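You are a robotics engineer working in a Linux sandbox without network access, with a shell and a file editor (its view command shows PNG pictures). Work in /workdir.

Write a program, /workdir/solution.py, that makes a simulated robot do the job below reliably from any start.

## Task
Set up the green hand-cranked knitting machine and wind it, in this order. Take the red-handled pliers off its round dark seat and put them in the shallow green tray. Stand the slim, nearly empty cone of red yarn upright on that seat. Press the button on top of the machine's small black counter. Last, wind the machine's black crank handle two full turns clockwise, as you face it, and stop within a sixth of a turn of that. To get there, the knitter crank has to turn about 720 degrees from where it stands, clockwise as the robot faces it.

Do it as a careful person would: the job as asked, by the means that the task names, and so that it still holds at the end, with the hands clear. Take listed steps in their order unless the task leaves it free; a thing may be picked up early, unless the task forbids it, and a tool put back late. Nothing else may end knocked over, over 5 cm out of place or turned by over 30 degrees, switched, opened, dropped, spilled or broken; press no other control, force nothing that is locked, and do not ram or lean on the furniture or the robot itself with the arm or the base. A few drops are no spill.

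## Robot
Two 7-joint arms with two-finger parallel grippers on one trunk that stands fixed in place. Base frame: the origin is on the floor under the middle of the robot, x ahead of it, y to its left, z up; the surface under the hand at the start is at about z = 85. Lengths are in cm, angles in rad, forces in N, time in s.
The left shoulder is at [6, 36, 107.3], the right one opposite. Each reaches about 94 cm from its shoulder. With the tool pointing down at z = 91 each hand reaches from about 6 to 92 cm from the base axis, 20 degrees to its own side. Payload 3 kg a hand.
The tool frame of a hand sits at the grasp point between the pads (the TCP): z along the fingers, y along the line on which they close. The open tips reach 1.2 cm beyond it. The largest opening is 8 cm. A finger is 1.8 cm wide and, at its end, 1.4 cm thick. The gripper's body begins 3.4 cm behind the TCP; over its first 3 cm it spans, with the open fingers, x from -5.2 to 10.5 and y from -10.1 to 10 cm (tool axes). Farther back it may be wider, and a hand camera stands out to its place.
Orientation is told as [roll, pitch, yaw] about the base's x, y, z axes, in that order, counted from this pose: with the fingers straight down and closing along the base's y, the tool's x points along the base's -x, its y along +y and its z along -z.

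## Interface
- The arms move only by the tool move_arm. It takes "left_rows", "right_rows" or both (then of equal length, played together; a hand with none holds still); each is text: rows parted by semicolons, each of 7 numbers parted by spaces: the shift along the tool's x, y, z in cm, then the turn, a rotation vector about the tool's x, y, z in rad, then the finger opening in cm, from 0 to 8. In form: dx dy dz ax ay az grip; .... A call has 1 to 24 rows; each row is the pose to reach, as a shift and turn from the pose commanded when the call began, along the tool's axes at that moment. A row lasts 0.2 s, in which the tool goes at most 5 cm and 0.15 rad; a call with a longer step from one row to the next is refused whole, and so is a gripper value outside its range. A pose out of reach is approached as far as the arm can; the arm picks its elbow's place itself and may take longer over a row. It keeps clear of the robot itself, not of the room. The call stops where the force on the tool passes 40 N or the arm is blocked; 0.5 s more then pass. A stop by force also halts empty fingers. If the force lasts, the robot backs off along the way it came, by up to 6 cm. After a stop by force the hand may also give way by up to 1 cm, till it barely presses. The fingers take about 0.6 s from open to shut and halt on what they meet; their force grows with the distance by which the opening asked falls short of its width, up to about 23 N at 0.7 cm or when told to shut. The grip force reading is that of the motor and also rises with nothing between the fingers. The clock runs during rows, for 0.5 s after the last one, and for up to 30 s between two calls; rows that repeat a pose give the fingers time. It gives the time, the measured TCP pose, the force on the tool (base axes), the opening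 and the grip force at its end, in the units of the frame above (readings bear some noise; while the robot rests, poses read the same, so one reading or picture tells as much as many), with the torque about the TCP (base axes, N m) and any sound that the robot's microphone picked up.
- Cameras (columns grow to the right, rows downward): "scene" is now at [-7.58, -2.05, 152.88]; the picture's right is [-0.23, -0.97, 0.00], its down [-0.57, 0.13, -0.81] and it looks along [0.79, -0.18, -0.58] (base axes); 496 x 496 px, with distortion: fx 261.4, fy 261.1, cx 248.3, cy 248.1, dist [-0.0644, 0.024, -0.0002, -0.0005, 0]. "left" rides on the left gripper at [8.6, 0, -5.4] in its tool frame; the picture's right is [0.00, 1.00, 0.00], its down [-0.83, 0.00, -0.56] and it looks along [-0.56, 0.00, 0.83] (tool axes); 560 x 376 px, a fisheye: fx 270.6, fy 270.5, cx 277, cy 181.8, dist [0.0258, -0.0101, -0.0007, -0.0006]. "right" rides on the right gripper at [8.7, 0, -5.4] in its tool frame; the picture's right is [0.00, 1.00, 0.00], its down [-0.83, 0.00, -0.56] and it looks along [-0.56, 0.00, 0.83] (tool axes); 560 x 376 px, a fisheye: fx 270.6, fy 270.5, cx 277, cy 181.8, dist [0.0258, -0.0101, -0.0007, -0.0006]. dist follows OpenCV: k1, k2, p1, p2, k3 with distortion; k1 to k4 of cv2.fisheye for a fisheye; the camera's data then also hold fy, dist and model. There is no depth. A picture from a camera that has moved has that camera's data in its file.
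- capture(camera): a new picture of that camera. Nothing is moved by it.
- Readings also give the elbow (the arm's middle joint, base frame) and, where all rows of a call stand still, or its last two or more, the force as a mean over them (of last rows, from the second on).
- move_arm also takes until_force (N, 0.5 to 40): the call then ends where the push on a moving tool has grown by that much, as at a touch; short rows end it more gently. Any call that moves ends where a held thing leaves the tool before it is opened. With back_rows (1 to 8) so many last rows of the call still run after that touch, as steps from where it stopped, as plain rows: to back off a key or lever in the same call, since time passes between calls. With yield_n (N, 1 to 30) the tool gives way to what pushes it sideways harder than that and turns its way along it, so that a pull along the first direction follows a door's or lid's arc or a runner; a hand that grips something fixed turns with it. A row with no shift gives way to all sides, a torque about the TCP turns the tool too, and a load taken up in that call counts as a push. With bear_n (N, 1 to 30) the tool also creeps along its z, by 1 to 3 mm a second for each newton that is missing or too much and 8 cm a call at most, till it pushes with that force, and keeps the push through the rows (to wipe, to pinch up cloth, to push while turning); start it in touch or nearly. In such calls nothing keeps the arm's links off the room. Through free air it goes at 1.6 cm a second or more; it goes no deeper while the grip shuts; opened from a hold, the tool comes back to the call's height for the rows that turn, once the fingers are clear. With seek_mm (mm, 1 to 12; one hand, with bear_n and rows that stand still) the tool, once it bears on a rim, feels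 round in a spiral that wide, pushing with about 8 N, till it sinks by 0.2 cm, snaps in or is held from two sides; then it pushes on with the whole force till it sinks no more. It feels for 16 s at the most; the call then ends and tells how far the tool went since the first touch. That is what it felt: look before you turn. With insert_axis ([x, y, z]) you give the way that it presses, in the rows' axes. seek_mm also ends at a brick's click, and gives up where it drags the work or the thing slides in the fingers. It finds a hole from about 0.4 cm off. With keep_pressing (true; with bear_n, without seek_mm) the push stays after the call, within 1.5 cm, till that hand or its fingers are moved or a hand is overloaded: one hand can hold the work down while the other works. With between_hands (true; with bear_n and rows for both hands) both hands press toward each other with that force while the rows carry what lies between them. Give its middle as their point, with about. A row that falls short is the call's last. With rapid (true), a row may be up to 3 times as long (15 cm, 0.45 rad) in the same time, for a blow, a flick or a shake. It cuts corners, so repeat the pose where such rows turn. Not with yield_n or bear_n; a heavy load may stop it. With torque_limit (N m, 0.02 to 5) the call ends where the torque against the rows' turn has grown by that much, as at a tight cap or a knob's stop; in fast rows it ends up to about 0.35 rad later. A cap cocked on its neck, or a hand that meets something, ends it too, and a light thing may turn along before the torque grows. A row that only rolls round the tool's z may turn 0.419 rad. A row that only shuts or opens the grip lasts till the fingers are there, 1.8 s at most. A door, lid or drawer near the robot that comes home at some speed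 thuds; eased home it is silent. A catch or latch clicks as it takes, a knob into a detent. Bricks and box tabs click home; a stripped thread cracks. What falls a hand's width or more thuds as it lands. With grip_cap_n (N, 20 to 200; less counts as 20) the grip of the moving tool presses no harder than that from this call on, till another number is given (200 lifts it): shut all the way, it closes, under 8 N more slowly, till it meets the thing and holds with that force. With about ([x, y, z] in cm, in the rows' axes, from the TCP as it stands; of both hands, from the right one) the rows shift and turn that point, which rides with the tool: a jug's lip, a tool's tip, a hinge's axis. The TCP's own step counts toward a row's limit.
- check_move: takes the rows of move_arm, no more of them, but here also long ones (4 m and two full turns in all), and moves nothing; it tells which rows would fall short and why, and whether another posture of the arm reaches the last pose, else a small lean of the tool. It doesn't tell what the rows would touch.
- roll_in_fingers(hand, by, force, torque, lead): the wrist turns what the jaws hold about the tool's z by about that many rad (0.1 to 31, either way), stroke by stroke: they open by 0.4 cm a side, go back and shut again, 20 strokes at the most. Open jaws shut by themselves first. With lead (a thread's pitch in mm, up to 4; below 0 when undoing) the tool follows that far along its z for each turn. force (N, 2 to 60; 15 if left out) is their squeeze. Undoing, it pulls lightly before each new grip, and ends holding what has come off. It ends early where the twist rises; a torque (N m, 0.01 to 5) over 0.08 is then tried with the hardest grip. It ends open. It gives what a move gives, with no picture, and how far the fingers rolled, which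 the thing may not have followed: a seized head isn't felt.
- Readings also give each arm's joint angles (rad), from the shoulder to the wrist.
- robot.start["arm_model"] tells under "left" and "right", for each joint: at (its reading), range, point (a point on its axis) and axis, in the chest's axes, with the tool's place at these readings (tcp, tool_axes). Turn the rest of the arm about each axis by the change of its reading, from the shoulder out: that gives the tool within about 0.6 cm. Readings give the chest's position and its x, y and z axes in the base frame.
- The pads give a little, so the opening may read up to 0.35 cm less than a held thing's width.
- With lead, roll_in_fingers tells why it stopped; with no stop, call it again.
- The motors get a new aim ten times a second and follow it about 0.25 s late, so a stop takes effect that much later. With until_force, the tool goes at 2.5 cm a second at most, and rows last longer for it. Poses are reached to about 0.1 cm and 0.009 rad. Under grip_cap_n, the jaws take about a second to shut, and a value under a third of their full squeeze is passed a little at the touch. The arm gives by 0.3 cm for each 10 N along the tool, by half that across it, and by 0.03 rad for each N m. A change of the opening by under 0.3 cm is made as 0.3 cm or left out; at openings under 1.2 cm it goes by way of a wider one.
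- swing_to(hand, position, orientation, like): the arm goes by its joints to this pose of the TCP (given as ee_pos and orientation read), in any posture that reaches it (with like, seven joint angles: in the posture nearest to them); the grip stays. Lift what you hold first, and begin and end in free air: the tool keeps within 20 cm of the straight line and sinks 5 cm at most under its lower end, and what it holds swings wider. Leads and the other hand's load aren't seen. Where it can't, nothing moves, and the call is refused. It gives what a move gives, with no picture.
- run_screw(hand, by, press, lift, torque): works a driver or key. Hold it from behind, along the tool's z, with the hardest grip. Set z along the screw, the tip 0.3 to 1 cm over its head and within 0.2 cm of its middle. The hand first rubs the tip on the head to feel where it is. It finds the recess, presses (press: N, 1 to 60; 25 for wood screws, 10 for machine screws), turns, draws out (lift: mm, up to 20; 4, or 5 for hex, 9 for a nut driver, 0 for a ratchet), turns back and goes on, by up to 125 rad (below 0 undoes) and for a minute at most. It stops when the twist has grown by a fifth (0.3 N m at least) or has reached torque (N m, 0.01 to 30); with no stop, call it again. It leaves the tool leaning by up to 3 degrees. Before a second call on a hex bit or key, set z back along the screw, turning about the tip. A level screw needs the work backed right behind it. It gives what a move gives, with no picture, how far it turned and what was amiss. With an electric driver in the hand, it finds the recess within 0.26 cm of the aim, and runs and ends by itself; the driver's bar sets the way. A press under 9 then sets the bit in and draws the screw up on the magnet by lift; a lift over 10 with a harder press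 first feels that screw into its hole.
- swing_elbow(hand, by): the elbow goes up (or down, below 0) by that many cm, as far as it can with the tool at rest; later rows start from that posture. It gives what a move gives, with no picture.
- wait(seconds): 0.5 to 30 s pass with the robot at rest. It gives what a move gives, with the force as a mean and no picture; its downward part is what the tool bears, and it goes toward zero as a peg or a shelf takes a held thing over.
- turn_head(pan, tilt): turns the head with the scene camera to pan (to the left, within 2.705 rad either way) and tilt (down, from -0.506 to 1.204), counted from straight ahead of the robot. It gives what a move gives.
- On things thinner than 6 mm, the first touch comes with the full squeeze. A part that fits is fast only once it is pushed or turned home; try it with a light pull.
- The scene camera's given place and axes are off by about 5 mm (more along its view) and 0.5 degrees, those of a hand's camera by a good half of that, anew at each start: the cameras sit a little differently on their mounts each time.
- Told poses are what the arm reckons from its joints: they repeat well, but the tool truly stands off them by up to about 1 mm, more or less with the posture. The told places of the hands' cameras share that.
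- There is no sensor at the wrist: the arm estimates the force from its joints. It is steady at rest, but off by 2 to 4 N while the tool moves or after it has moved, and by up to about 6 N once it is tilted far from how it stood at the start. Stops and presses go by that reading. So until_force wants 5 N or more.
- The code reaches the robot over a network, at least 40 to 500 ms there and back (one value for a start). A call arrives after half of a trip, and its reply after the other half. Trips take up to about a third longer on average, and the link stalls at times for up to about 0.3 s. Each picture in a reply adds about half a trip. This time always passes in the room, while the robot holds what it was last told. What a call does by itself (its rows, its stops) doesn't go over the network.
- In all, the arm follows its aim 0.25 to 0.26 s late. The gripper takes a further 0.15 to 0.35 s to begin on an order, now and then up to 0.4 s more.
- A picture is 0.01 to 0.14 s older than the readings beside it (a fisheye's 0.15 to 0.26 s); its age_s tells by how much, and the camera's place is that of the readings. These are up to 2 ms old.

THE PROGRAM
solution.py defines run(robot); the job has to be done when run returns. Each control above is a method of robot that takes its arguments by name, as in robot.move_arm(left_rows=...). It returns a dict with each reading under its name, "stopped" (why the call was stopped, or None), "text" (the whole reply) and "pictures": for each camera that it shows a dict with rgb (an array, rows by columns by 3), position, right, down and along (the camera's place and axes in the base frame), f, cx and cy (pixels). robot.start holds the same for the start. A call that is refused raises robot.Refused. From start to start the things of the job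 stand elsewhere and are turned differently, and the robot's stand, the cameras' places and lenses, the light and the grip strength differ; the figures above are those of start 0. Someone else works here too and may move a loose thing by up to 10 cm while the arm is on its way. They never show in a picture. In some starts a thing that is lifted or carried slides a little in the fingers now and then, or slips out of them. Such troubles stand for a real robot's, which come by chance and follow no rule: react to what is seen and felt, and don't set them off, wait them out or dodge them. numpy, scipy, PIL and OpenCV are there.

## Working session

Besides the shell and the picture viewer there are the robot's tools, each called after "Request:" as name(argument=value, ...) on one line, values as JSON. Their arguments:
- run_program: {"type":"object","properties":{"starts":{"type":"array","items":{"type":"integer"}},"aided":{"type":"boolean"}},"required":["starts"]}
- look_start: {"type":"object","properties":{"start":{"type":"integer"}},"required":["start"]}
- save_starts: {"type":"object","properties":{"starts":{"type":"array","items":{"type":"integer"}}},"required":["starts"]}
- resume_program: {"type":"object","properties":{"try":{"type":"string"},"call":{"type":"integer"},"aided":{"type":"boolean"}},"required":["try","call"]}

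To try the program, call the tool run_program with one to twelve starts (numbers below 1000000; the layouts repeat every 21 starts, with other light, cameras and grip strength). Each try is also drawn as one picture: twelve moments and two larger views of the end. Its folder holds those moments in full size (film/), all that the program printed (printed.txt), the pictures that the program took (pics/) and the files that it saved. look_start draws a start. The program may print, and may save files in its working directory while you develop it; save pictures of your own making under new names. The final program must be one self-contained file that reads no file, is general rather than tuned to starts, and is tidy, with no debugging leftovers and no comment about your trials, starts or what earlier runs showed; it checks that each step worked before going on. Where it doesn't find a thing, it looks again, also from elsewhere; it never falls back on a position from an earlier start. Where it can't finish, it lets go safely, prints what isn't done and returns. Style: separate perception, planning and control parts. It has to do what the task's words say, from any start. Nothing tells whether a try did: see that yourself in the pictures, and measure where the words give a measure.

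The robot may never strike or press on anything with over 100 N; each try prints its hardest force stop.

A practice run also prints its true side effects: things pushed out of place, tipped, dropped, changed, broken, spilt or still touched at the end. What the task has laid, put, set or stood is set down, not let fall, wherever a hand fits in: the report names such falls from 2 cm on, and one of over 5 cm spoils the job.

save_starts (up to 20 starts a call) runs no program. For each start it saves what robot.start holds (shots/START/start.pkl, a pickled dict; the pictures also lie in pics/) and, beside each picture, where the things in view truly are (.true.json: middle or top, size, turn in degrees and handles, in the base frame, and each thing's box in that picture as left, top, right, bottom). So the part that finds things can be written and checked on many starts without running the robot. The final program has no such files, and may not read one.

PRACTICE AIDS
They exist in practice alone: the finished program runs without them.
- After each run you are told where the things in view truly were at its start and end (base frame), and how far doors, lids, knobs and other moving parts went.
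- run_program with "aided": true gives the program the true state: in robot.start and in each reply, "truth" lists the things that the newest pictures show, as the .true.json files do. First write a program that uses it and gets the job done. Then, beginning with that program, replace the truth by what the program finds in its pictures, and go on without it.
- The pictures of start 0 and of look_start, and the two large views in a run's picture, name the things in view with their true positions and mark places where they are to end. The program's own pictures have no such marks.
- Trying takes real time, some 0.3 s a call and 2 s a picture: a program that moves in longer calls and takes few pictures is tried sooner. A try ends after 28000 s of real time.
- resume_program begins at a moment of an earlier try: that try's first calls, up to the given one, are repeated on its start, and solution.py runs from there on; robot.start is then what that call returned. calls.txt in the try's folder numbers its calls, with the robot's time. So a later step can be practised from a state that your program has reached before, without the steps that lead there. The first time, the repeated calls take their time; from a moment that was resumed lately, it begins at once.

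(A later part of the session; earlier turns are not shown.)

```bash
cd /workdir && python - <<'E'
from PIL import Image, ImageDraw
import glob, os
fs=sorted(glob.glob('runs/066_start214/pics/*_right.png'))
fs=[f for f in fs if 77<=int(os.path.basename(f)[:3])<=131]
W,H=373,250
cols=4
rows=(len(fs)+cols-1)//cols
S=Image.new('RGB',(W*cols,H*rows))
for i,f in enumerate(fs):
    im=Image.open(f).convert('RGB').resize((W,H))
    ImageDraw.Draw(im).text((4,4),os.path.basename(f),fill=(255,255,0))
    S.paste(im,((i%cols)*W,(i//cols)*H))
S.save('/tmp/s214.png')
E
for s in 208 209 211 213 210; do echo "== $s"; awk '{printf "%s:%s ", $2, substr($4,1,1)}' runs/066_start$s/calls.txt; echo; done
```

```text
== 208
1.9:s 3.7:s 5.5:s 7.6:s 9.0:s 10.3:t 10.6:c 15.2:s 15.4:c 19.0:s 21.0:s 22.9:s 23.1:c 26.4:s 29.3:s 29.5:c 34.0:s 36.4:s 38.7:s 41.1:s 42.9:s 45.2:s 47.5:s 49.0:s 50.7:s 51.6:m 51.8:c 53.7:m 53.9:c 57.4:m 60.6:m 62.1:m 62.3:c 64.0:m 68.2:m 68.4:c 71.3:m 71.5:c 73.9:m 77.1:m 78.6:m 80.1:m 82.0:m 83.6:m 83.8:c 87.2:s 89.1:s 90.0:m 90.2:c 92.1:m 92.3:c 96.6:m 98.9:m 100.4:m 101.9:m 102.1:c 104.2:m 104.4:c 106.5:m 106.7:c 108.7:m 108.9:c 110.9:m 111.1:c 113.2:m 113.4:c 115.5:m 115.7:c 117.4:m 120.4:m 121.9:m 123.5:m 126.0:m 126.2:c 128.2:s 130.1:s 132.0:s 133.9:s 135.4:s 136.4:m 136.6:c 138.6:m 142.7:m 144.4:m 146.2:m 147.9:m 149.6:m 151.3:m 153.1:m 154.8:m 156.5:m 158.3:m 162.1:m 164.8:s 167.4:s 170.3:s 172.4:s 173.3:m 173.5:c 177.6:m 178.8:m 183.5:m 183.7:c 189.4:m 190.5:m 196.0:m 198.7:m 198.9:c 204.6:m 205.7:m 210.4:m 210.6:c 212.3:m 212.5:c 215.9:s 217.9:s 219.9:s 221.9:s 223.8:s 225.9:s 226.8:m 227.0:c 230.4:m 231.6:m 236.4:m 236.6:c 242.4:m 243.5:m 249.0:m 251.7:m 252.0:c 257.6:m 258.9:m 263.6:m 263.8:c 265.4:m 265.6:c 269.0:s 271.1:s 273.8:s 276.1:s 278.2:s 279.7:t 279.9:c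 282.6:t 282.8:c 
== 209
2.0:s 3.9:s 5.8:s 7.8:s 9.9:s 11.4:t 11.8:c 15.1:s 17.1:s 17.5:c 20.0:s 21.9:s 23.9:s 25.8:s 26.2:c 29.0:s 31.6:s 34.0:s 34.4:c 44.6:s 48.9:s 50.0:m 50.3:c 52.2:m 52.6:c 55.9:m 61.3:m 62.6:m 65.0:m 66.9:m 68.9:m 70.6:m 71.0:c 74.2:s 76.7:s 77.1:c 81.4:s 82.5:m 82.9:c 85.1:m 85.5:c 89.2:m 92.5:m 93.7:m 94.1:c 96.0:m 96.4:c 99.9:m 100.3:c 103.0:m 106.0:m 107.6:m 109.3:m 111.4:m 113.1:m 113.5:c 117.3:s 119.2:s 121.2:s 122.3:m 122.7:c 124.8:m 125.1:c 129.8:m 132.5:m 134.2:m 135.9:m 136.3:c 138.6:m 139.0:c 141.2:m 141.6:c 144.0:m 144.4:c 146.8:m 147.2:c 149.5:m 149.9:c 151.9:m 155.5:m 157.2:m 158.7:m 161.4:m 161.8:c 164.5:s 166.7:s 169.0:s 170.1:m 170.5:c 172.8:m 177.0:m 178.9:m 180.8:m 182.7:m 184.6:m 186.4:m 188.4:m 190.3:m 192.2:m 194.1:m 196.0:m 198.9:m 200.8:s 202.9:s 205.0:s 207.1:s 208.8:s 209.9:m 210.2:c 213.9:m 215.2:m 220.1:m 220.5:c 226.4:m 227.7:m 233.4:m 236.3:m 236.7:c 242.6:m 243.9:m 249.5:m 252.4:m 252.8:c 258.7:m 260.0:m 265.7:m 268.6:m 269.0:c 274.8:m 276.1:m 280.8:m 281.2:c 283.2:m 283.6:c 285.6:s 287.9:s 290.1:s 291.6:t 292.0:c 295.1:t 295.5:c 
== 211
1.6:s 3.6:s 5.6:s 7.4:s 8.7:t 8.8:c 11.0:s 12.6:s 12.7:c 14.7:s 16.4:s 19.2:s 21.2:s 21.4:c 24.4:s 26.3:s 28.3:s 28.4:c 38.4:s 39.9:s 41.4:s 42.2:m 42.3:c 43.8:m 44.0:c 47.1:m 52.2:m 53.7:m 55.7:m 57.1:m 59.0:m 60.5:m 60.5:c 63.8:s 64.6:m 64.8:c 66.3:m 66.4:c 69.7:m 72.6:m 73.8:m 73.9:c 75.3:m 76.7:m 76.8:c 79.8:m 79.9:c 82.2:m 84.9:m 86.5:m 87.9:m 89.8:m 91.2:m 91.3:c 95.0:s 96.7:s 98.4:s 99.8:s 100.5:m 100.7:c 102.3:m 102.5:c 106.5:m 108.9:m 110.6:m 111.9:m 112.0:c 114.0:m 114.1:c 116.0:m 116.1:c 118.1:m 118.3:c 120.1:m 120.2:c 121.8:m 122.0:c 123.7:m 126.8:m 128.5:m 129.9:m 132.5:m 132.6:c 134.5:s 136.1:s 137.7:s 138.5:m 138.6:c 140.3:m 144.3:m 145.9:m 147.5:m 149.1:m 150.7:m 152.3:m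 153.9:m 155.5:m 157.2:m 158.8:m 161.1:m 162.6:s 164.3:s 165.9:s 167.6:s 169.1:s 169.9:m 170.0:c 173.2:m 174.3:m 178.9:m 179.0:c 184.5:m 185.5:m 190.9:m 193.5:m 193.6:c 199.1:m 200.1:m 205.5:m 208.2:m 208.3:c 213.9:m 214.9:m 220.3:m 222.9:m 223.0:c 228.5:m 229.7:m 234.3:m 234.4:c 235.9:m 236.0:c 237.7:s 239.7:s 241.6:s 243.0:t 243.1:c 245.0:t 245.1:c 
== 213
1.2:s 3.0:s 5.3:s 7.0:s 8.7:s 10.0:t 10.3:c 13.7:s 15.7:s 16.0:c 19.1:s 19.3:c 22.9:s 25.5:s 25.8:c 35.6:s 36.6:m 36.8:c 38.6:m 38.8:c 41.2:m 44.1:m 47.6:m 49.6:m 51.4:m 51.6:c 55.1:s 55.3:c 63.8:s 66.0:s 68.5:s 69.4:m 69.7:c 71.4:m 71.6:c 74.8:m 84.9:m 86.1:m 88.1:m 90.1:m 92.0:m 93.5:m 93.8:c 98.1:s 98.4:c 101.9:s 102.8:m 103.1:c 104.8:m 105.1:c 108.4:m 111.6:m 113.2:m 113.5:c 115.2:m 115.5:c 119.1:m 119.3:c 121.9:m 125.5:m 127.2:m 128.7:m 130.7:m 132.1:m 132.3:c 136.6:s 138.8:s 139.8:m 140.1:c 141.9:m 142.2:c 146.4:m 149.8:m 151.2:m 152.7:m 152.9:c 155.3:m 156.7:w 159.2:m 161.0:m 161.2:c 164.9:s 165.8:m 166.1:c 168.0:m 168.2:c 172.6:m 175.1:m 176.7:m 178.1:m 178.3:c 180.5:m 180.8:c 183.0:m 183.3:c 185.4:m 185.7:c 187.8:m 188.1:c 191.0:m 191.2:c 193.7:m 197.3:m 198.8:m 200.4:m 203.1:m 203.3:c 206.0:s 208.3:s 209.2:m 209.5:c 212.2:m 216.3:m 218.1:m 219.8:m 221.6:m 223.4:m 225.2:m 227.0:m 228.8:m 230.5:m 232.3:m 234.0:m 236.0:m 237.7:s 239.6:s 241.6:s 243.6:s 245.1:s 246.1:m 246.3:c 249.7:m 250.9:m 255.6:m 255.9:c 261.6:m 262.7:m 268.3:m 271.0:m 271.2:c 276.9:m 278.0:m 283.6:m 286.4:m 286.6:c 292.3:m 293.5:m 299.1:m 301.9:m 302.1:c 307.9:m 309.0:m 313.8:m 314.0:c 315.7:m 316.0:c 317.8:s 319.6:s 321.4:s 323.3:s 325.0:t 325.2:c 328.0:t 328.3:c 
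== 210
1.7:s 3.2:s 4.8:s 6.3:s 8.1:s 9.2:t 9.3:c 11.5:s 11.6:c 13.7:s 16.2:s 18.6:s 18.7:c 21.9:s 24.0:s 26.1:s 26.2:c 29.5:s 30.9:s 31.7:m 31.8:c 33.3:m 33.3:c 36.2:m 39.6:m 41.0:m 41.0:c 42.5:m 44.2:m 44.3:c 47.0:m 47.1:c 49.4:m 52.3:m 53.5:m 55.4:m 57.1:m 58.5:m 58.6:c 64.1:s 66.0:s 68.0:s 68.8:m 68.9:c 70.6:m 70.6:c 74.7:m 76.9:m 78.0:m 79.4:m 79.5:c 81.3:m 81.4:c 83.4:m 83.5:c 85.3:m 85.4:c 87.2:m 87.4:c 89.2:m 89.3:c 91.2:m 91.2:c 93.2:m 93.2:c 94.7:m 94.8:c 96.3:m 99.8:m 101.3:m 102.7:m 105.1:m 105.2:c 107.6:s 109.6:s 111.2:s 112.0:m 112.1:c 113.9:m 118.1:m 119.7:m 121.2:m 122.8:m 124.4:m 126.0:m 127.6:m 129.2:m 130.7:m 133.4:m 135.3:s 137.1:s 138.8:s 140.2:s 140.9:m 141.0:c 144.2:m 145.2:m 149.8:m 149.8:c 155.3:m 156.3:m 161.7:m 164.3:m 164.3:c 169.8:m 170.8:m 176.2:m 178.7:m 178.8:c 184.3:m 185.3:m 190.7:m 193.2:m 193.3:c 198.8:m 199.8:m 204.3:m 204.4:c 206.0:m 206.1:c 207.6:s 210.2:s 212.0:s 214.5:s 215.7:t 215.8:c 217.5:t 217.6:c 
```

View /tmp/s214.png

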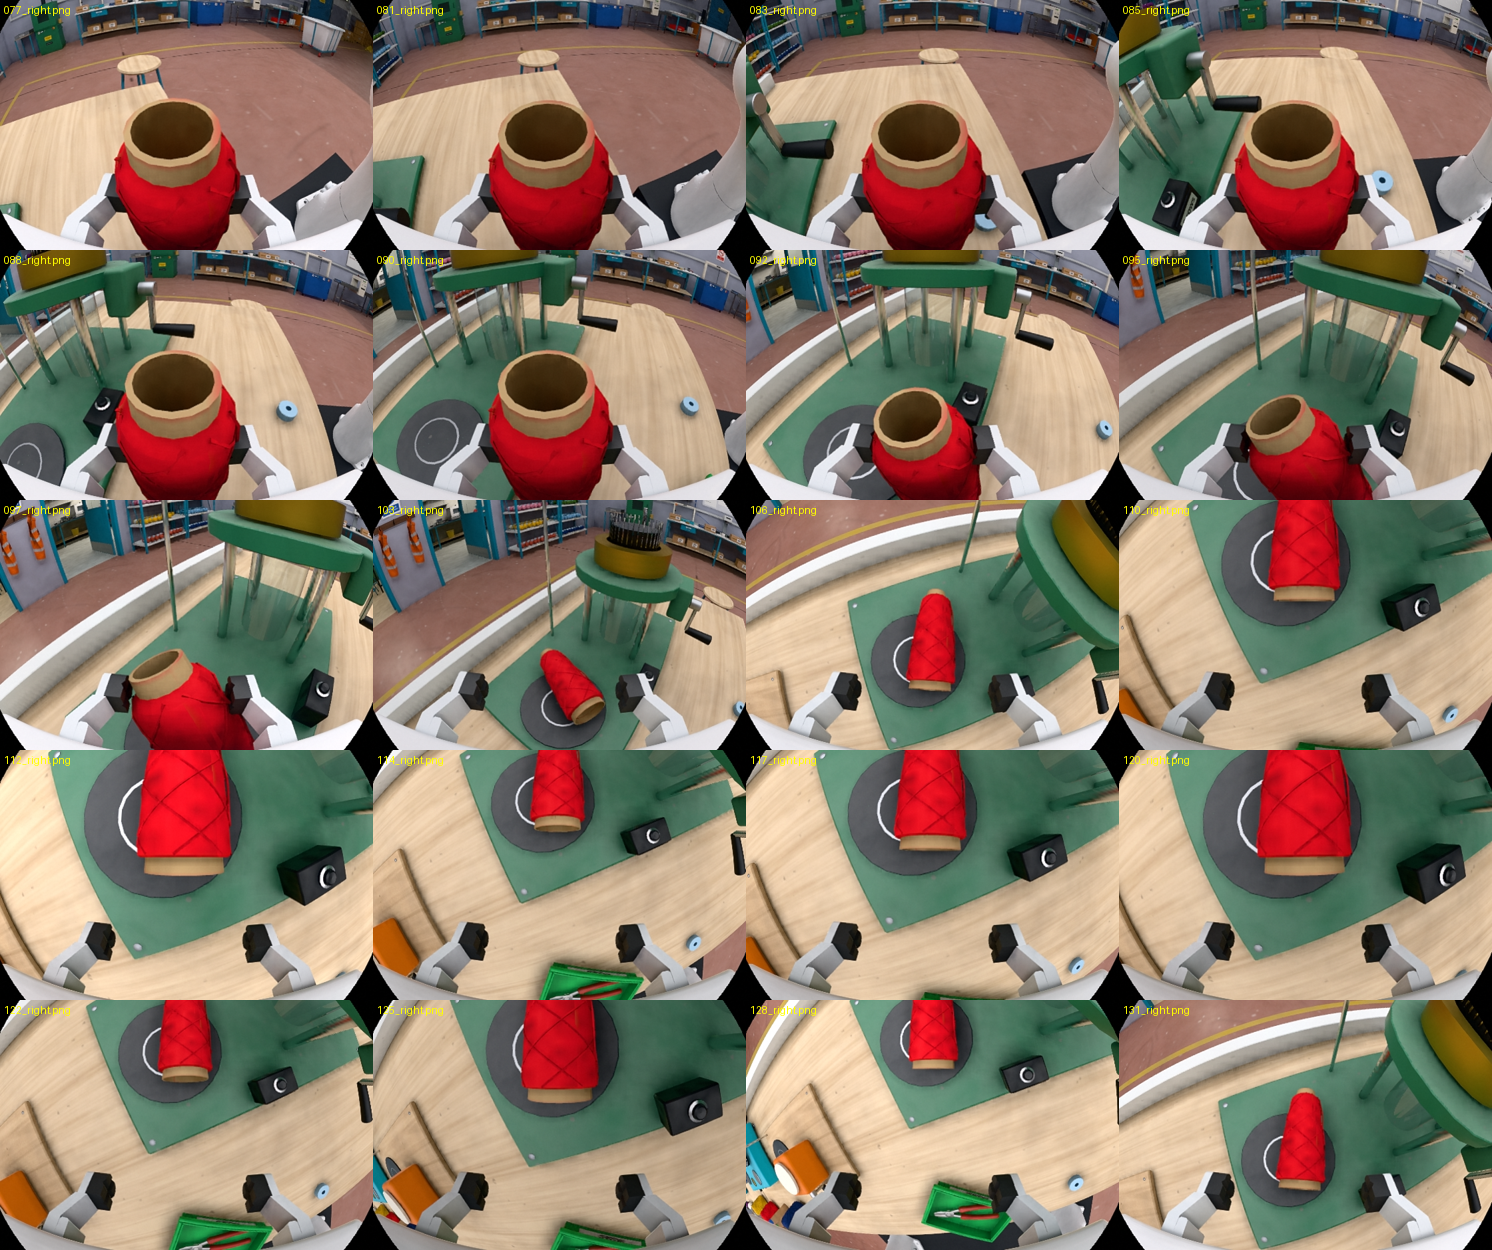

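```bash
cd /workdir && python - <<'E'
from PIL import Image, ImageDraw
import glob, os
def sheet(s, out):
    fs=sorted(glob.glob(f'runs/066_start{s}/pics/*_right.png')+glob.glob(f'runs/066_start{s}/pics/*_left.png'))
    fs=[f for f in fs if int(os.path.basename(f)[:3])>0]
    W,H=250,168
    cols=6
    rows=(len(fs)+cols-1)//cols
    S=Image.new('RGB',(W*cols,H*rows))
    for i,f in enumerate(fs):
        im=Image.open(f).convert('RGB').resize((W,H))
        ImageDraw.Draw(im).text((4,4),os.path.basename(f),fill=(255,255,0))
        S.paste(im,((i%cols)*W,(i//cols)*H))
    S.save(out)
for s in range(208,220): sheet(s,f'/tmp/s{s}_all.png')
E
grep -n "def \|^class " solution.py | sed -n 1,200p
```

```text
29:def unit(v):
34:def wrap(angle):
38:def turn(axis, angle):
50:def rotvec(matrix):
54:def rotation(vector):
58:def axes_from(z, x):
65:def bearing(v):
69:class Pose:
72:    def __init__(self, p=(0, 0, 0), R=np.eye(3)):
76:    def flat(cls, x, y, z, yaw):
79:    def __call__(self, points):
82:    def __mul__(self, other):
85:    def local(self, points):
88:    def inverse(self):
91:    def moved(self, shift):
94:    def backed(self, distance):
97:    def distance(self, other):
100:    def angle(self, other):
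104:    def yaw(self):
108:def box(low, high):
112:def rings(profile, centre=(0, 0), count=24):
119:def beads(start, end, count, radius):
164:def pliers_half(side, spread):
169:def handle_point(angle, x):
175:def crank_angle(point):
180:def cone_radius(height):
184:def is_level(pliers):
188:def upright(cone):
192:def surface_under(points, machine, tray=None):
202:def standing_cone(x, y, machine):
206:def lying_cone(x, y, yaw, machine):
218:def propped_cone(x, y, yaw, tilt, machine):
231:def ramp(value, no, yes):
235:def likeness(rgb, colour):
262:class View:
265:    def __init__(self, picture, tool=None, gap=8.0):
274:    def pixels(self, points):
294:    def shows(self, points):
298:    def unfringed(self):
304:    def _behind_hand(self, points):
318:    def sample(self, points):
324:    def blobs(self, colour, height, least, join=0.0, hidden=()):
345:class Window:
351:    def __init__(self, view, middle, radius, size=220, hidden=(), covering=()):
365:    def paint(self, parts):
375:    def votes(self, colour):
382:    def score(self, parts):
386:    def agreement(self, parts, colour):
395:def climb(score, start, steps, halvings=5):
413:def placed(pose, parts):
417:def maximise(score, guesses, steps, tries=4):
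424:def fit(window, parts, pose_of, guesses, steps, tries=4):
429:def convincing(window, pose, parts, colour, overlap, share=0.35):
434:def pliers_half_parts(side):
441:def possible(spread):
445:def pliers_parts(spread):
458:def cone_cover(cone):
463:def pliers_cover(pliers):
469:def head_cover(machine):
475:def find_machine(view):
488:def refine_machine(view, guess, hidden=()):
496:def find_button(view, machine):
504:def find_crank(view, machine):
510:    def pose_of(angle):
517:def find_tray(view, guess=None, overlap=0.86):
534:class Sighting:
540:    def score(self):
543:    def convinces(self, overlap):
546:    def agrees(self, other):
549:    def parallax(self, other):
553:def find_pliers(view, machine, tray=None, cone=None, guess=None):
582:def track_pliers(view, pose, spread, cone=None):
588:def shift_pliers(window, pose, guesses):
590:    def pose_of(x, y, yaw):
593:    def score(values):
600:def fit_lying_pliers(window, machine, tray, handles, yaws, roll=0.0):
602:    def laid(pose, support):
611:def surely_level(view, sighting, machine, tray):
621:def within_tray(view, points, guess):
631:def fit_leaning_pliers(sightings, machine, tray):
636:    def pose_of(values):
639:    def score(values):
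658:def find_held_pliers(view, guess, cone):
668:def cone_parts(window, cone):
675:def cone_score(window, cone):
679:def fit_cone(window, pose_of, guesses, steps):
683:def convincing_cone(window, cone, overlap, share):
687:def fit_resting_cone(window, machine, places):
689:    def tipped(x, y, ahead, aside):
707:def find_cone(view, machine, guess=None):
727:def find_held_cone(view, guess):
737:    def top_of(x, y, z, tip):
740:    def contrast(values, offsets=(0.04, 0.08, 0.13)):
759:class Scene:
791:def finger_spheres(gap):
797:def carried(spheres, places, axes):
803:def along(path, spheres):
807:def gap_between(these, those):
811:def line(start, end, step=2.5, turn_step=0.11):
819:class Arm:
822:    def __init__(self, hand, model, chest):
827:    def links(self, q):
837:    def tool(self, q):
840:    def spheres(self, q, extra=None):
846:    def slack(self, q):
850:    def postures(self, pose, spacing=0.06):
874:    def follow(self, q, path):
894:def aimed(heading, tilt, camera_over):
899:def resting(axes, point, level, gap=OPEN):
907:class Grip:
918:    def rakes(self):
923:    def stroke(self):
928:    def load(self):
933:class Cargo:
939:    def stations(self, tool):
943:    def grips(self, scene):
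947:    def pinches(self, scene, shoulder):
951:    def pulls(self, scene):
955:    def propped(self, scene):
959:    def better_shifted(self, scene, goes):
963:    def righting(self, scene):
967:    def hardship(self, pose, scene, shoulder, room):
971:    def least_gain(self, scene):
975:    def goals(self, scene, grip):
979:    def arrived(self, scene):
982:    def approach(self, tool, step=2.0):
987:class Pliers(Cargo):
1003:    def stations(self, tool):
1006:    def pulls(self, scene):
1009:    def propped(self, scene):
1012:    def better_shifted(self, scene, goes):
1017:    def section(x, side, spread):
1027:    def shape(self, spread):
1031:    def grips(self, scene):
1057:    def pinches(self, scene, shoulder):
1077:    def rakes(self, scene, shoulder):
1089:    def righting(self, scene):
1095:    def hardship(self, pose, scene, shoulder, room):
1107:    def least_gain(self, scene):
1112:    def sag(grip, before, now):
1117:    def goals(self, scene, grip):
1128:    def arrived(self, scene):
1134:class Cone(Cargo):
1145:    def stations(self, tool):
1149:    def pulls(self, scene):
1153:    def headings(cone):
1159:    def grips(self, scene):
1168:    def pinches(self, scene, shoulder):
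1176:    def hardship(self, pose, scene, shoulder, room):
1183:    def goals(self, scene, grip):
1187:    def arrived(self, scene):
1194:class Room:
1197:    def __init__(self, scene, other_arm, without=()):
1221:    def clearance(self, spheres):
1226:        def outside(*excess):
1245:class Planner:
1248:    def __init__(self, arm, posture, scene, other_arm, attempt=0):
1252:    def room(self, *without):
1255:    def outward(self, point):
1258:    def self_clearance(self, q):
1269:    def best_start(self, room, path, starts=None, least_gap=2.0):
1290:    def can_follow(self, path, *without):
1294:    def posture_cost(self, q):
1300:    def hand_fits(self, room, path, gap, body=0.3, fingers=0.05):
1304:    def withdrawn(self, q, inward, up):
1311:    def swing(self, goal, gap, load=None, without=()):
1316:        def margin(q):
1326:        def free(a, b):
1352:    def viewpoints(self, target, distance):
1366:    def visit(self, cargo, tool, gap, room, spare=0.05):
1373:    def short_of_tray(self, path, load):
1378:    def lip_gap(self, tool, load):
1385:    def unhooking(self, room, start, grip):
1389:        def cost(end):
1401:    def carries(self, cargo, grip, start, end):
1441:    def landings(self, cargo, grip, start):
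1450:    def picks(self, cargo, spare, count=25):
1466:    def transfer(self, cargo, spare=0.05):
1485:    def delivery(self, cargo, grip, start):
1493:    def shift(self, cargo):
1522:    def comes_free(room, pose, grip, path):
1528:    def shift_ends(self, cargo, pinch, grip, room):
1530:        def hardship(tool):
1546:    def press(self, button):
1559:    def winding(self, angle, span):
1578:class Fork:
1589:    def at(self, angle, roll=0.0):
1594:    def pushing(self, angle, roll):
1604:    def waiting(self, angle):
1607:    def entry(self, angle):
1610:    def exit(self, tool):
1615:    def strokes(angle, goal):
1621:    def level_angle(start, end):
1625:    def reset(self, tool, start, end):
1630:    def stroke(self, start, end):
1642:class Unfinished(Exception):
1646:class Body:
1650:    def __init__(self, robot):
1656:    def tool(self, hand):
1660:    def posture(self, hand):
```

View /tmp/s213_all.png

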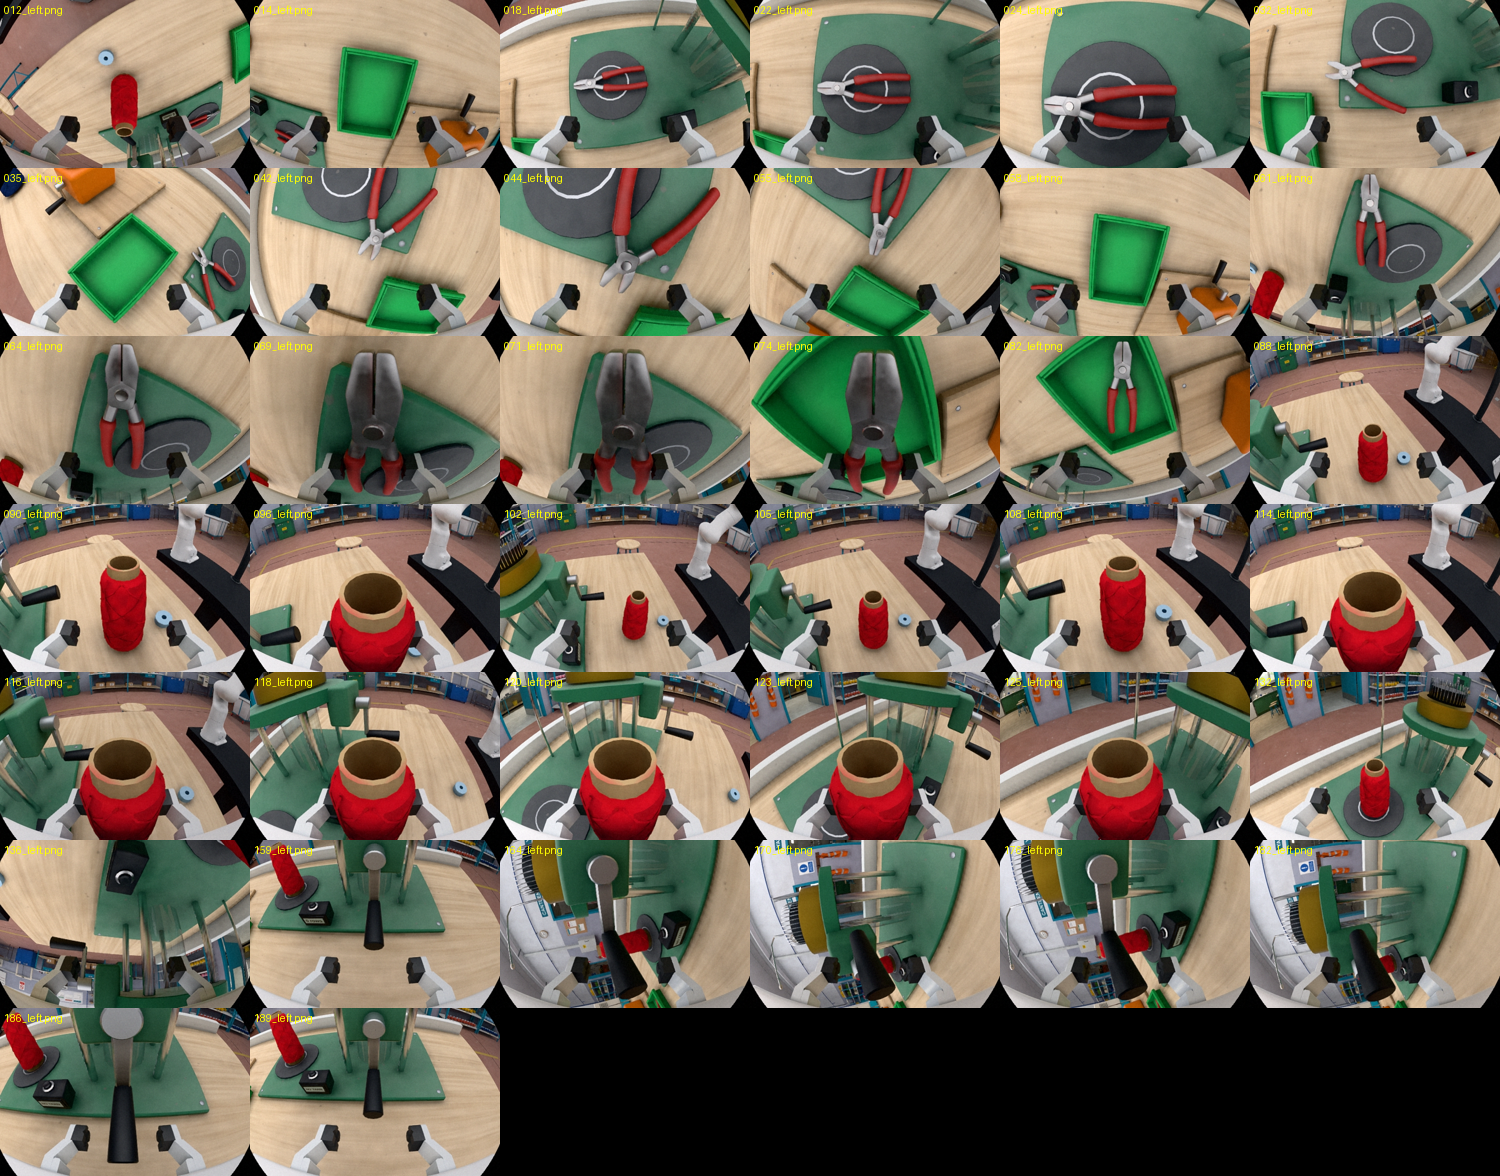

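View /tmp/s208_all.png

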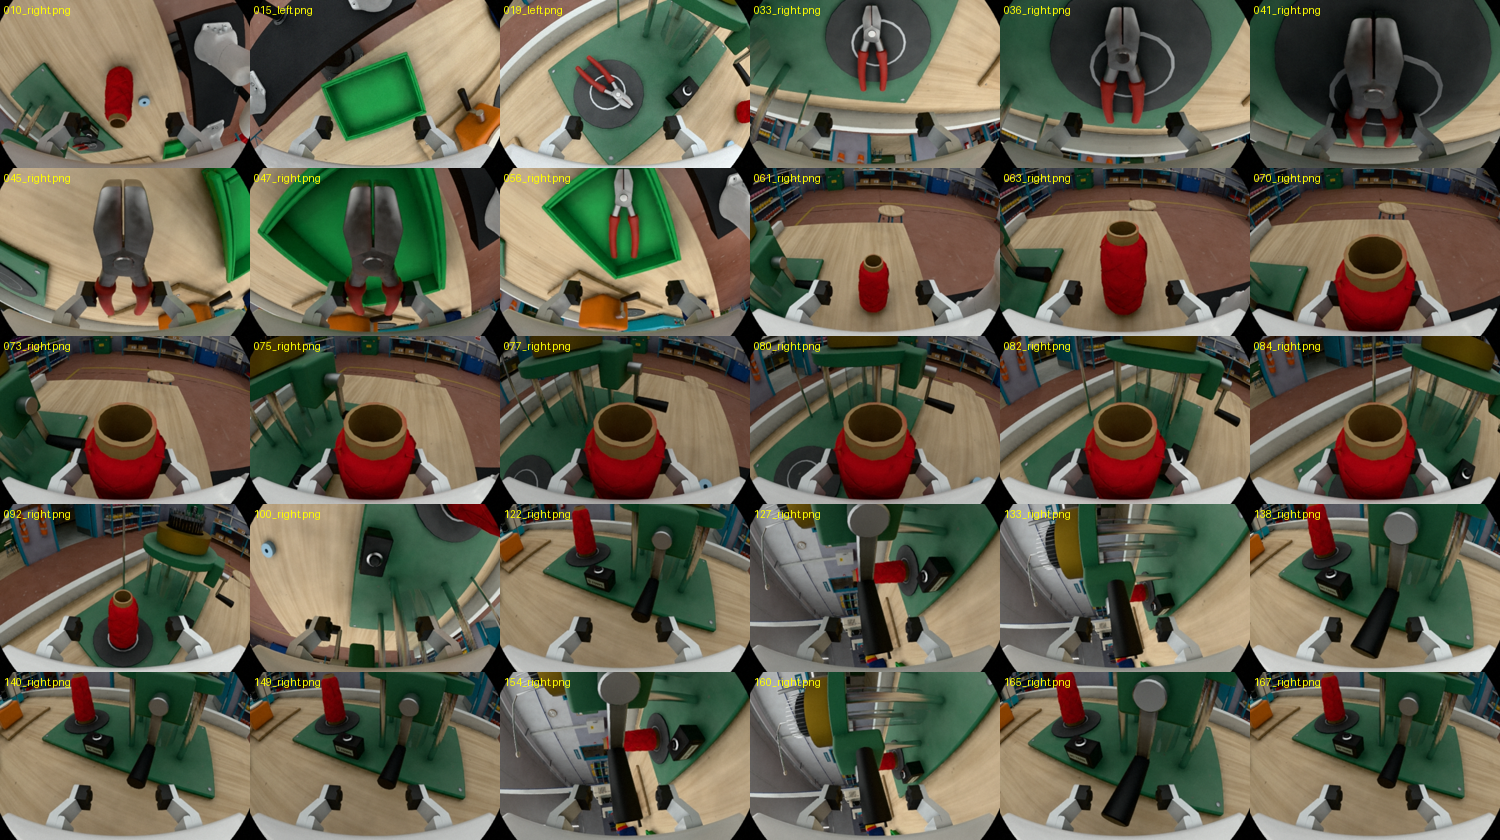

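```bash
cd /workdir && grep -c wait runs/066_start*/calls.txt; grep -n "wait(" solution.py; sed -n 1880,2130p solution.py
```

```text
runs/066_start208/calls.txt:0
runs/066_start209/calls.txt:0
runs/066_start210/calls.txt:0
runs/066_start211/calls.txt:0
runs/066_start212/calls.txt:0
runs/066_start213/calls.txt:1
runs/066_start214/calls.txt:1
runs/066_start215/calls.txt:0
runs/066_start216/calls.txt:1
runs/066_start217/calls.txt:0
runs/066_start218/calls.txt:0
runs/066_start219/calls.txt:0
1673:                self.state = self.robot.wait(seconds=0.6)
        if scene.machine is None:
            raise Unfinished("the knitting machine is not to be seen")
        self.search("cone")
        self.search("tray")
        for view in self.close_views(scene.machine((-3, -3, 2)), 4):
            if self.refine_machine(view):
                self.spot("pliers", view)
                break
        else:
            raise Unfinished("the machine's seat cannot be made out from close by")
        if not self.pliers_known:
            self.search("pliers")

    def refine_machine(self, view):
        scene = self.scene
        machine = refine_machine(view, scene.machine, cone_cover(scene.cone) + pliers_cover(scene.pliers))
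        scene.machine = machine or scene.machine
        return machine is not None

    def tray_unmoved(self, view):
        """Whether a picture, even of a part of the tray only, agrees with its noted pose."""
        noted = self.scene.tray
        tray = find_tray(view, noted, 0.74)
        return tray is not None and tray.distance(noted) < 2.0 and tray.angle(noted) < 0.12

    def inspect(self, name):
        """Look from close by at the place where a thing was last."""
        pose = getattr(self.scene, name)
        point, distance = (pose(8 * Z), 30) if name == "cone" else (pose.p + 2 * Z, 28)
        return any(self.spot(name, view) for view in self.close_views(point, 3, distance))

    def search(self, name):
        """Find a thing: where it was last, then from the head, then all over the bench."""
        if getattr(self.scene, name) and self.inspect(name):
            return
        for hand in HANDS:
            self.mover.park(hand)
        sweep = (view for spot in self.SEARCH_SPOTS for view in self.close_views(self.scene.machine(spot), 1, 36))
        for view in itertools.chain(self.overviews(), sweep):
            before = getattr(self.scene, name)
            self.spot(name, view)
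            if getattr(self.scene, name) is not before and self.inspect(name):
                return
        raise Unfinished(f"the {name} cannot be found")

    def hold_on_pliers(self, hand, hold):
        """The tool's pose in the axes of the pliers that it holds shut, near an expected one; None if not seen."""
        if abs(hold.p[1]) > 1.0:  # held by one handle, they are not shut
            return None
        view = self.body.look(hand)
        pliers = find_held_pliers(view, view.tool * hold.inverse(), self.scene.cone)
        return pliers and pliers.inverse() * view.tool

    def crank(self, view, near):
        """Note the crank's angle, in the turn that is nearest to a given one; tell whether it was seen."""
        angle = find_crank(view, self.scene.machine)
        if angle is not None:
            self.scene.crank = near + wrap(angle - near)
        return angle is not None


class Job:
    """The steps of the job. Each one checks its outcome, tries again, and raises Unfinished at last."""
    ATTEMPTS = 20
    WINDING = 4 * np.pi
    EMPTY = 0.6  # shut fingers that read less than this hold nothing

    def __init__(self, robot):
        self.scene, self.body = Scene(), Body(robot)
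        self.mover = Mover(self.body, self.scene)
        self.lookout = Lookout(self.body, self.mover, self.scene)
        self.fallen = False  # whether the thing being moved was last let fall, not set down
        self.unsteady = 0    # goes in a row at which it has offered no steady grip

    def steps(self):
        return [("look over the bench", self.prepare),
                ("put the pliers in the tray", lambda: self.bring(PLIERS)),
                ("stand the cone on the seat", lambda: self.bring(CONE)),
                ("press the counter's button", self.press_button),
                ("wind the crank two turns", self.wind),
                ("check that everything is still in place", self.check)]

    def prepare(self):
        self.mover.fold_arms()
        self.lookout.survey()

    # ---- pliers and cone

    def bring(self, cargo):
        """Set a thing down in its place, and see that it is there. One that falls into place is set down anew."""
        self.fallen, self.unsteady = False, 0
        for attempt in range(self.ATTEMPTS):
            plan = self.plan_for(cargo, attempt)
            if plan is None:
                self.scene.snags = ()
            landed = plan is not None and self.handle(cargo, *plan)
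            self.review(cargo, plan and plan[0], landed)
            if cargo.arrived(self.scene) and not (self.fallen and plan and attempt < self.ATTEMPTS - 1):
                return
        raise Unfinished(f"the {cargo.name} could not be put in place")

    def plan_for(self, cargo, attempt):
        """How to carry a thing to its place; where it offers no steady grip, it is first shifted elsewhere."""
        plan = self.mover.best_plan(lambda planner: planner.transfer(cargo), attempt)
        steady = plan is not None and not plan[2].sag
        if cargo.arrived(self.scene):
            return plan if steady else None
        self.unsteady = 0 if steady else self.unsteady + 1
        if plan is None or (not steady and cargo.better_shifted(self.scene, self.unsteady)):
            plan = self.mover.best_plan(lambda planner: planner.shift(cargo), attempt) or plan
        return plan or self.mover.best_plan(lambda planner: planner.transfer(cargo, spare=-0.4), attempt)

    def review(self, cargo, hand, landed):
        """See where a thing is after a go at it; where that is not as expected, look more closely."""
        lookout, scene = self.lookout, self.scene
        view = hand and self.body.look(hand)
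        seen = view and lookout.spot(cargo.name, view) and landed == cargo.arrived(scene)
        if cargo is PLIERS and scene.pliers.distance(scene.tray) < 24:
            if not (seen and landed and lookout.tray_unmoved(view)):
                lookout.search("tray")
        if not seen:
            lookout.search(cargo.name)

    def handle(self, cargo, hand, posture, grip, way=None):
        """Take a thing and carry it, or shift it along a given way; tells whether it was set down in its place."""
        body, landed = self.body, False
        body.set_fingers(hand, OPEN)
        if not self.mover.go(hand, posture):
            return False
        if self.grasp(hand, cargo, grip):
            if (way and not cargo.propped(self.scene)) or self.holds(hand, grip):
                if way:
                    self.tow(hand, [body.tool(hand) * pose for pose in way])
                else:
                    landed, grip = self.carry(hand, cargo, grip)
                self.fallen = body.held_width(hand) < self.EMPTY
                rest = self.resting_under(hand, grip) * grip.hold
                if not (landed or self.fallen) and body.tool(hand).p[2] > rest.p[2] + 1:
                    body.lower(hand, rest)
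            setattr(self.scene, cargo.name, self.resting_under(hand, grip))
        self.let_go(hand, cargo, grip)
        return landed and not self.fallen

    def grasp(self, hand, cargo, grip):
        """Come at a thing in stages, looking at each, and shut the fingers; False if it is not as planned."""
        body = self.body
        tool = getattr(self.scene, cargo.name) * grip.reach
        for stage in range(2):
            body.reach(hand, cargo.stations(tool)[stage])
            view = body.look(hand)
            if stage and cargo is PLIERS and not view.shows(self.scene.pliers(PLIERS.HANDLES)):
                break
            if not self.lookout.spot(cargo.name, view):
                return False
            expected, tool = tool, getattr(self.scene, cargo.name) * grip.reach
            if tool.distance(expected) > 2.0 or tool.angle(expected) > (0.1 if cargo.propped(self.scene) else 0.2):
                return False
        self.lookout.forget_pliers()
        body.set_fingers(hand, grip.opening)
        near = tool.backed(1.0)
        body.follow(hand, line(body.tool(hand), near, 0.5) + line(near, tool, 0.2), until_force=7)
        if body.tool(hand).distance(tool) > cargo.leeway:
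            if cargo is PLIERS:
                tips = np.array([(0, side * (grip.opening / 2 + 0.7), FINGER_REACH + 0.4, 0.4) for side in (1, -1)])
                self.scene.snags += (along([body.tool(hand)], tips)[0],)
            return False
        self.scene.snags = ()
        if grip.rakes:
            return True
        body.close_on(hand, grip.width)
        return body.held_width(hand) > self.EMPTY

    def holds(self, hand, grip):
        width = self.body.held_width(hand)
        return width > self.EMPTY and abs(width - grip.width) < 1.2

    def tow(self, hand, path):
        """Take a pinched thing along a path; go on if it only rolls onto its narrow side between the fingers."""
        body = self.body
        width = body.gap(hand)
        if not body.follow(hand, path) and self.EMPTY < body.held_width(hand) < width - 0.5:
            body.follow(hand, path[np.argmin([pose.distance(body.tool(hand)) for pose in path]):])

    def carry(self, hand, cargo, grip):
        """Take what the hand holds to its place and set it down; gives whether it got there, and the grip."""
        body, convey = self.body, self.convey_cone
        if cargo is PLIERS:
            seen = not grip.sag and self.lookout.hold_on_pliers(hand, grip.hold)
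            convey = partial(self.convey_pliers, taken=seen or grip.hold)
        for attempt in range(6):
            planner = self.mover.planner(hand, attempt)
            legs = planner.delivery(cargo, grip, body.tool(hand))
            if legs is None:
                if self.hoist(hand, cargo, grip, planner):
                    continue
                break
            up, across, down = legs
            over, grip = convey(hand, grip, up, across)
            if not self.holds(hand, grip):
                break
            if not over:
                continue
            if cargo is CONE:
                body.lower(hand, down[-1])
                return True, grip
            if self.land_pliers(hand, grip, down[-1]):
                return True, grip
            if not (self.holds(hand, grip) and self.sight_tray(hand)):
                break
        return False, grip

    def convey_pliers(self, hand, grip, up, across, taken):
        """Carry the pliers up to the tray, and over its rim unless they hang otherwise than was allowed for.

        Gives whether they went all the way, and the grip as it is now.
        """
        body = self.body
        beside = self.mover.planner(hand).short_of_tray(across, grip.load)
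        if not (body.follow(hand, up) and body.follow(hand, across[:beside])):
            return False, grip
        hold = self.lookout.hold_on_pliers(hand, taken)
        sag = PLIERS.sag(grip, taken, hold) if hold else grip.sag
        if abs(sag - grip.sag) > 0.6:
            return False, replace(grip, sag=sag)
        return body.follow(hand, across[beside:]), grip

    def land_pliers(self, hand, grip, tool):
        """Lower the pliers into the tray, if that is where it was; tells whether they got down to its floor."""
        if not self.lookout.tray_unmoved(self.body.look(hand)):
            return False
        self.body.lower(hand, tool, early=min(grip.sag, 2.0))
        return self.body.tool(hand).p[2] < tool.p[2] + 1.3 + grip.sag / 2

    def sight_tray(self, hand):
        """Find the tray anew from higher up, with the pliers in hand; tells whether it was seen."""
        for height in (17, 25):
            self.mover.rise(hand, max(BENCH_Z + height - self.body.tool(hand).p[2], 0))
            if self.lookout.spot("tray", self.body.look(hand)):
                return True
        return any(self.lookout.spot("tray", view) for view in self.lookout.overviews())

    def convey_cone(self, hand, grip, up, across):
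        """Carry the cone in short stretches, for as long as it stays put between the fingers.

        Gives whether it went all the way, and the grip as it is now.
        """
        body = self.body
        width = body.held_width(hand)
        for stretch in [up] + [across[i:i + 4] for i in range(0, len(across), 4)]:
            went = body.follow(hand, stretch)
            if body.held_width(hand) < self.EMPTY:
```

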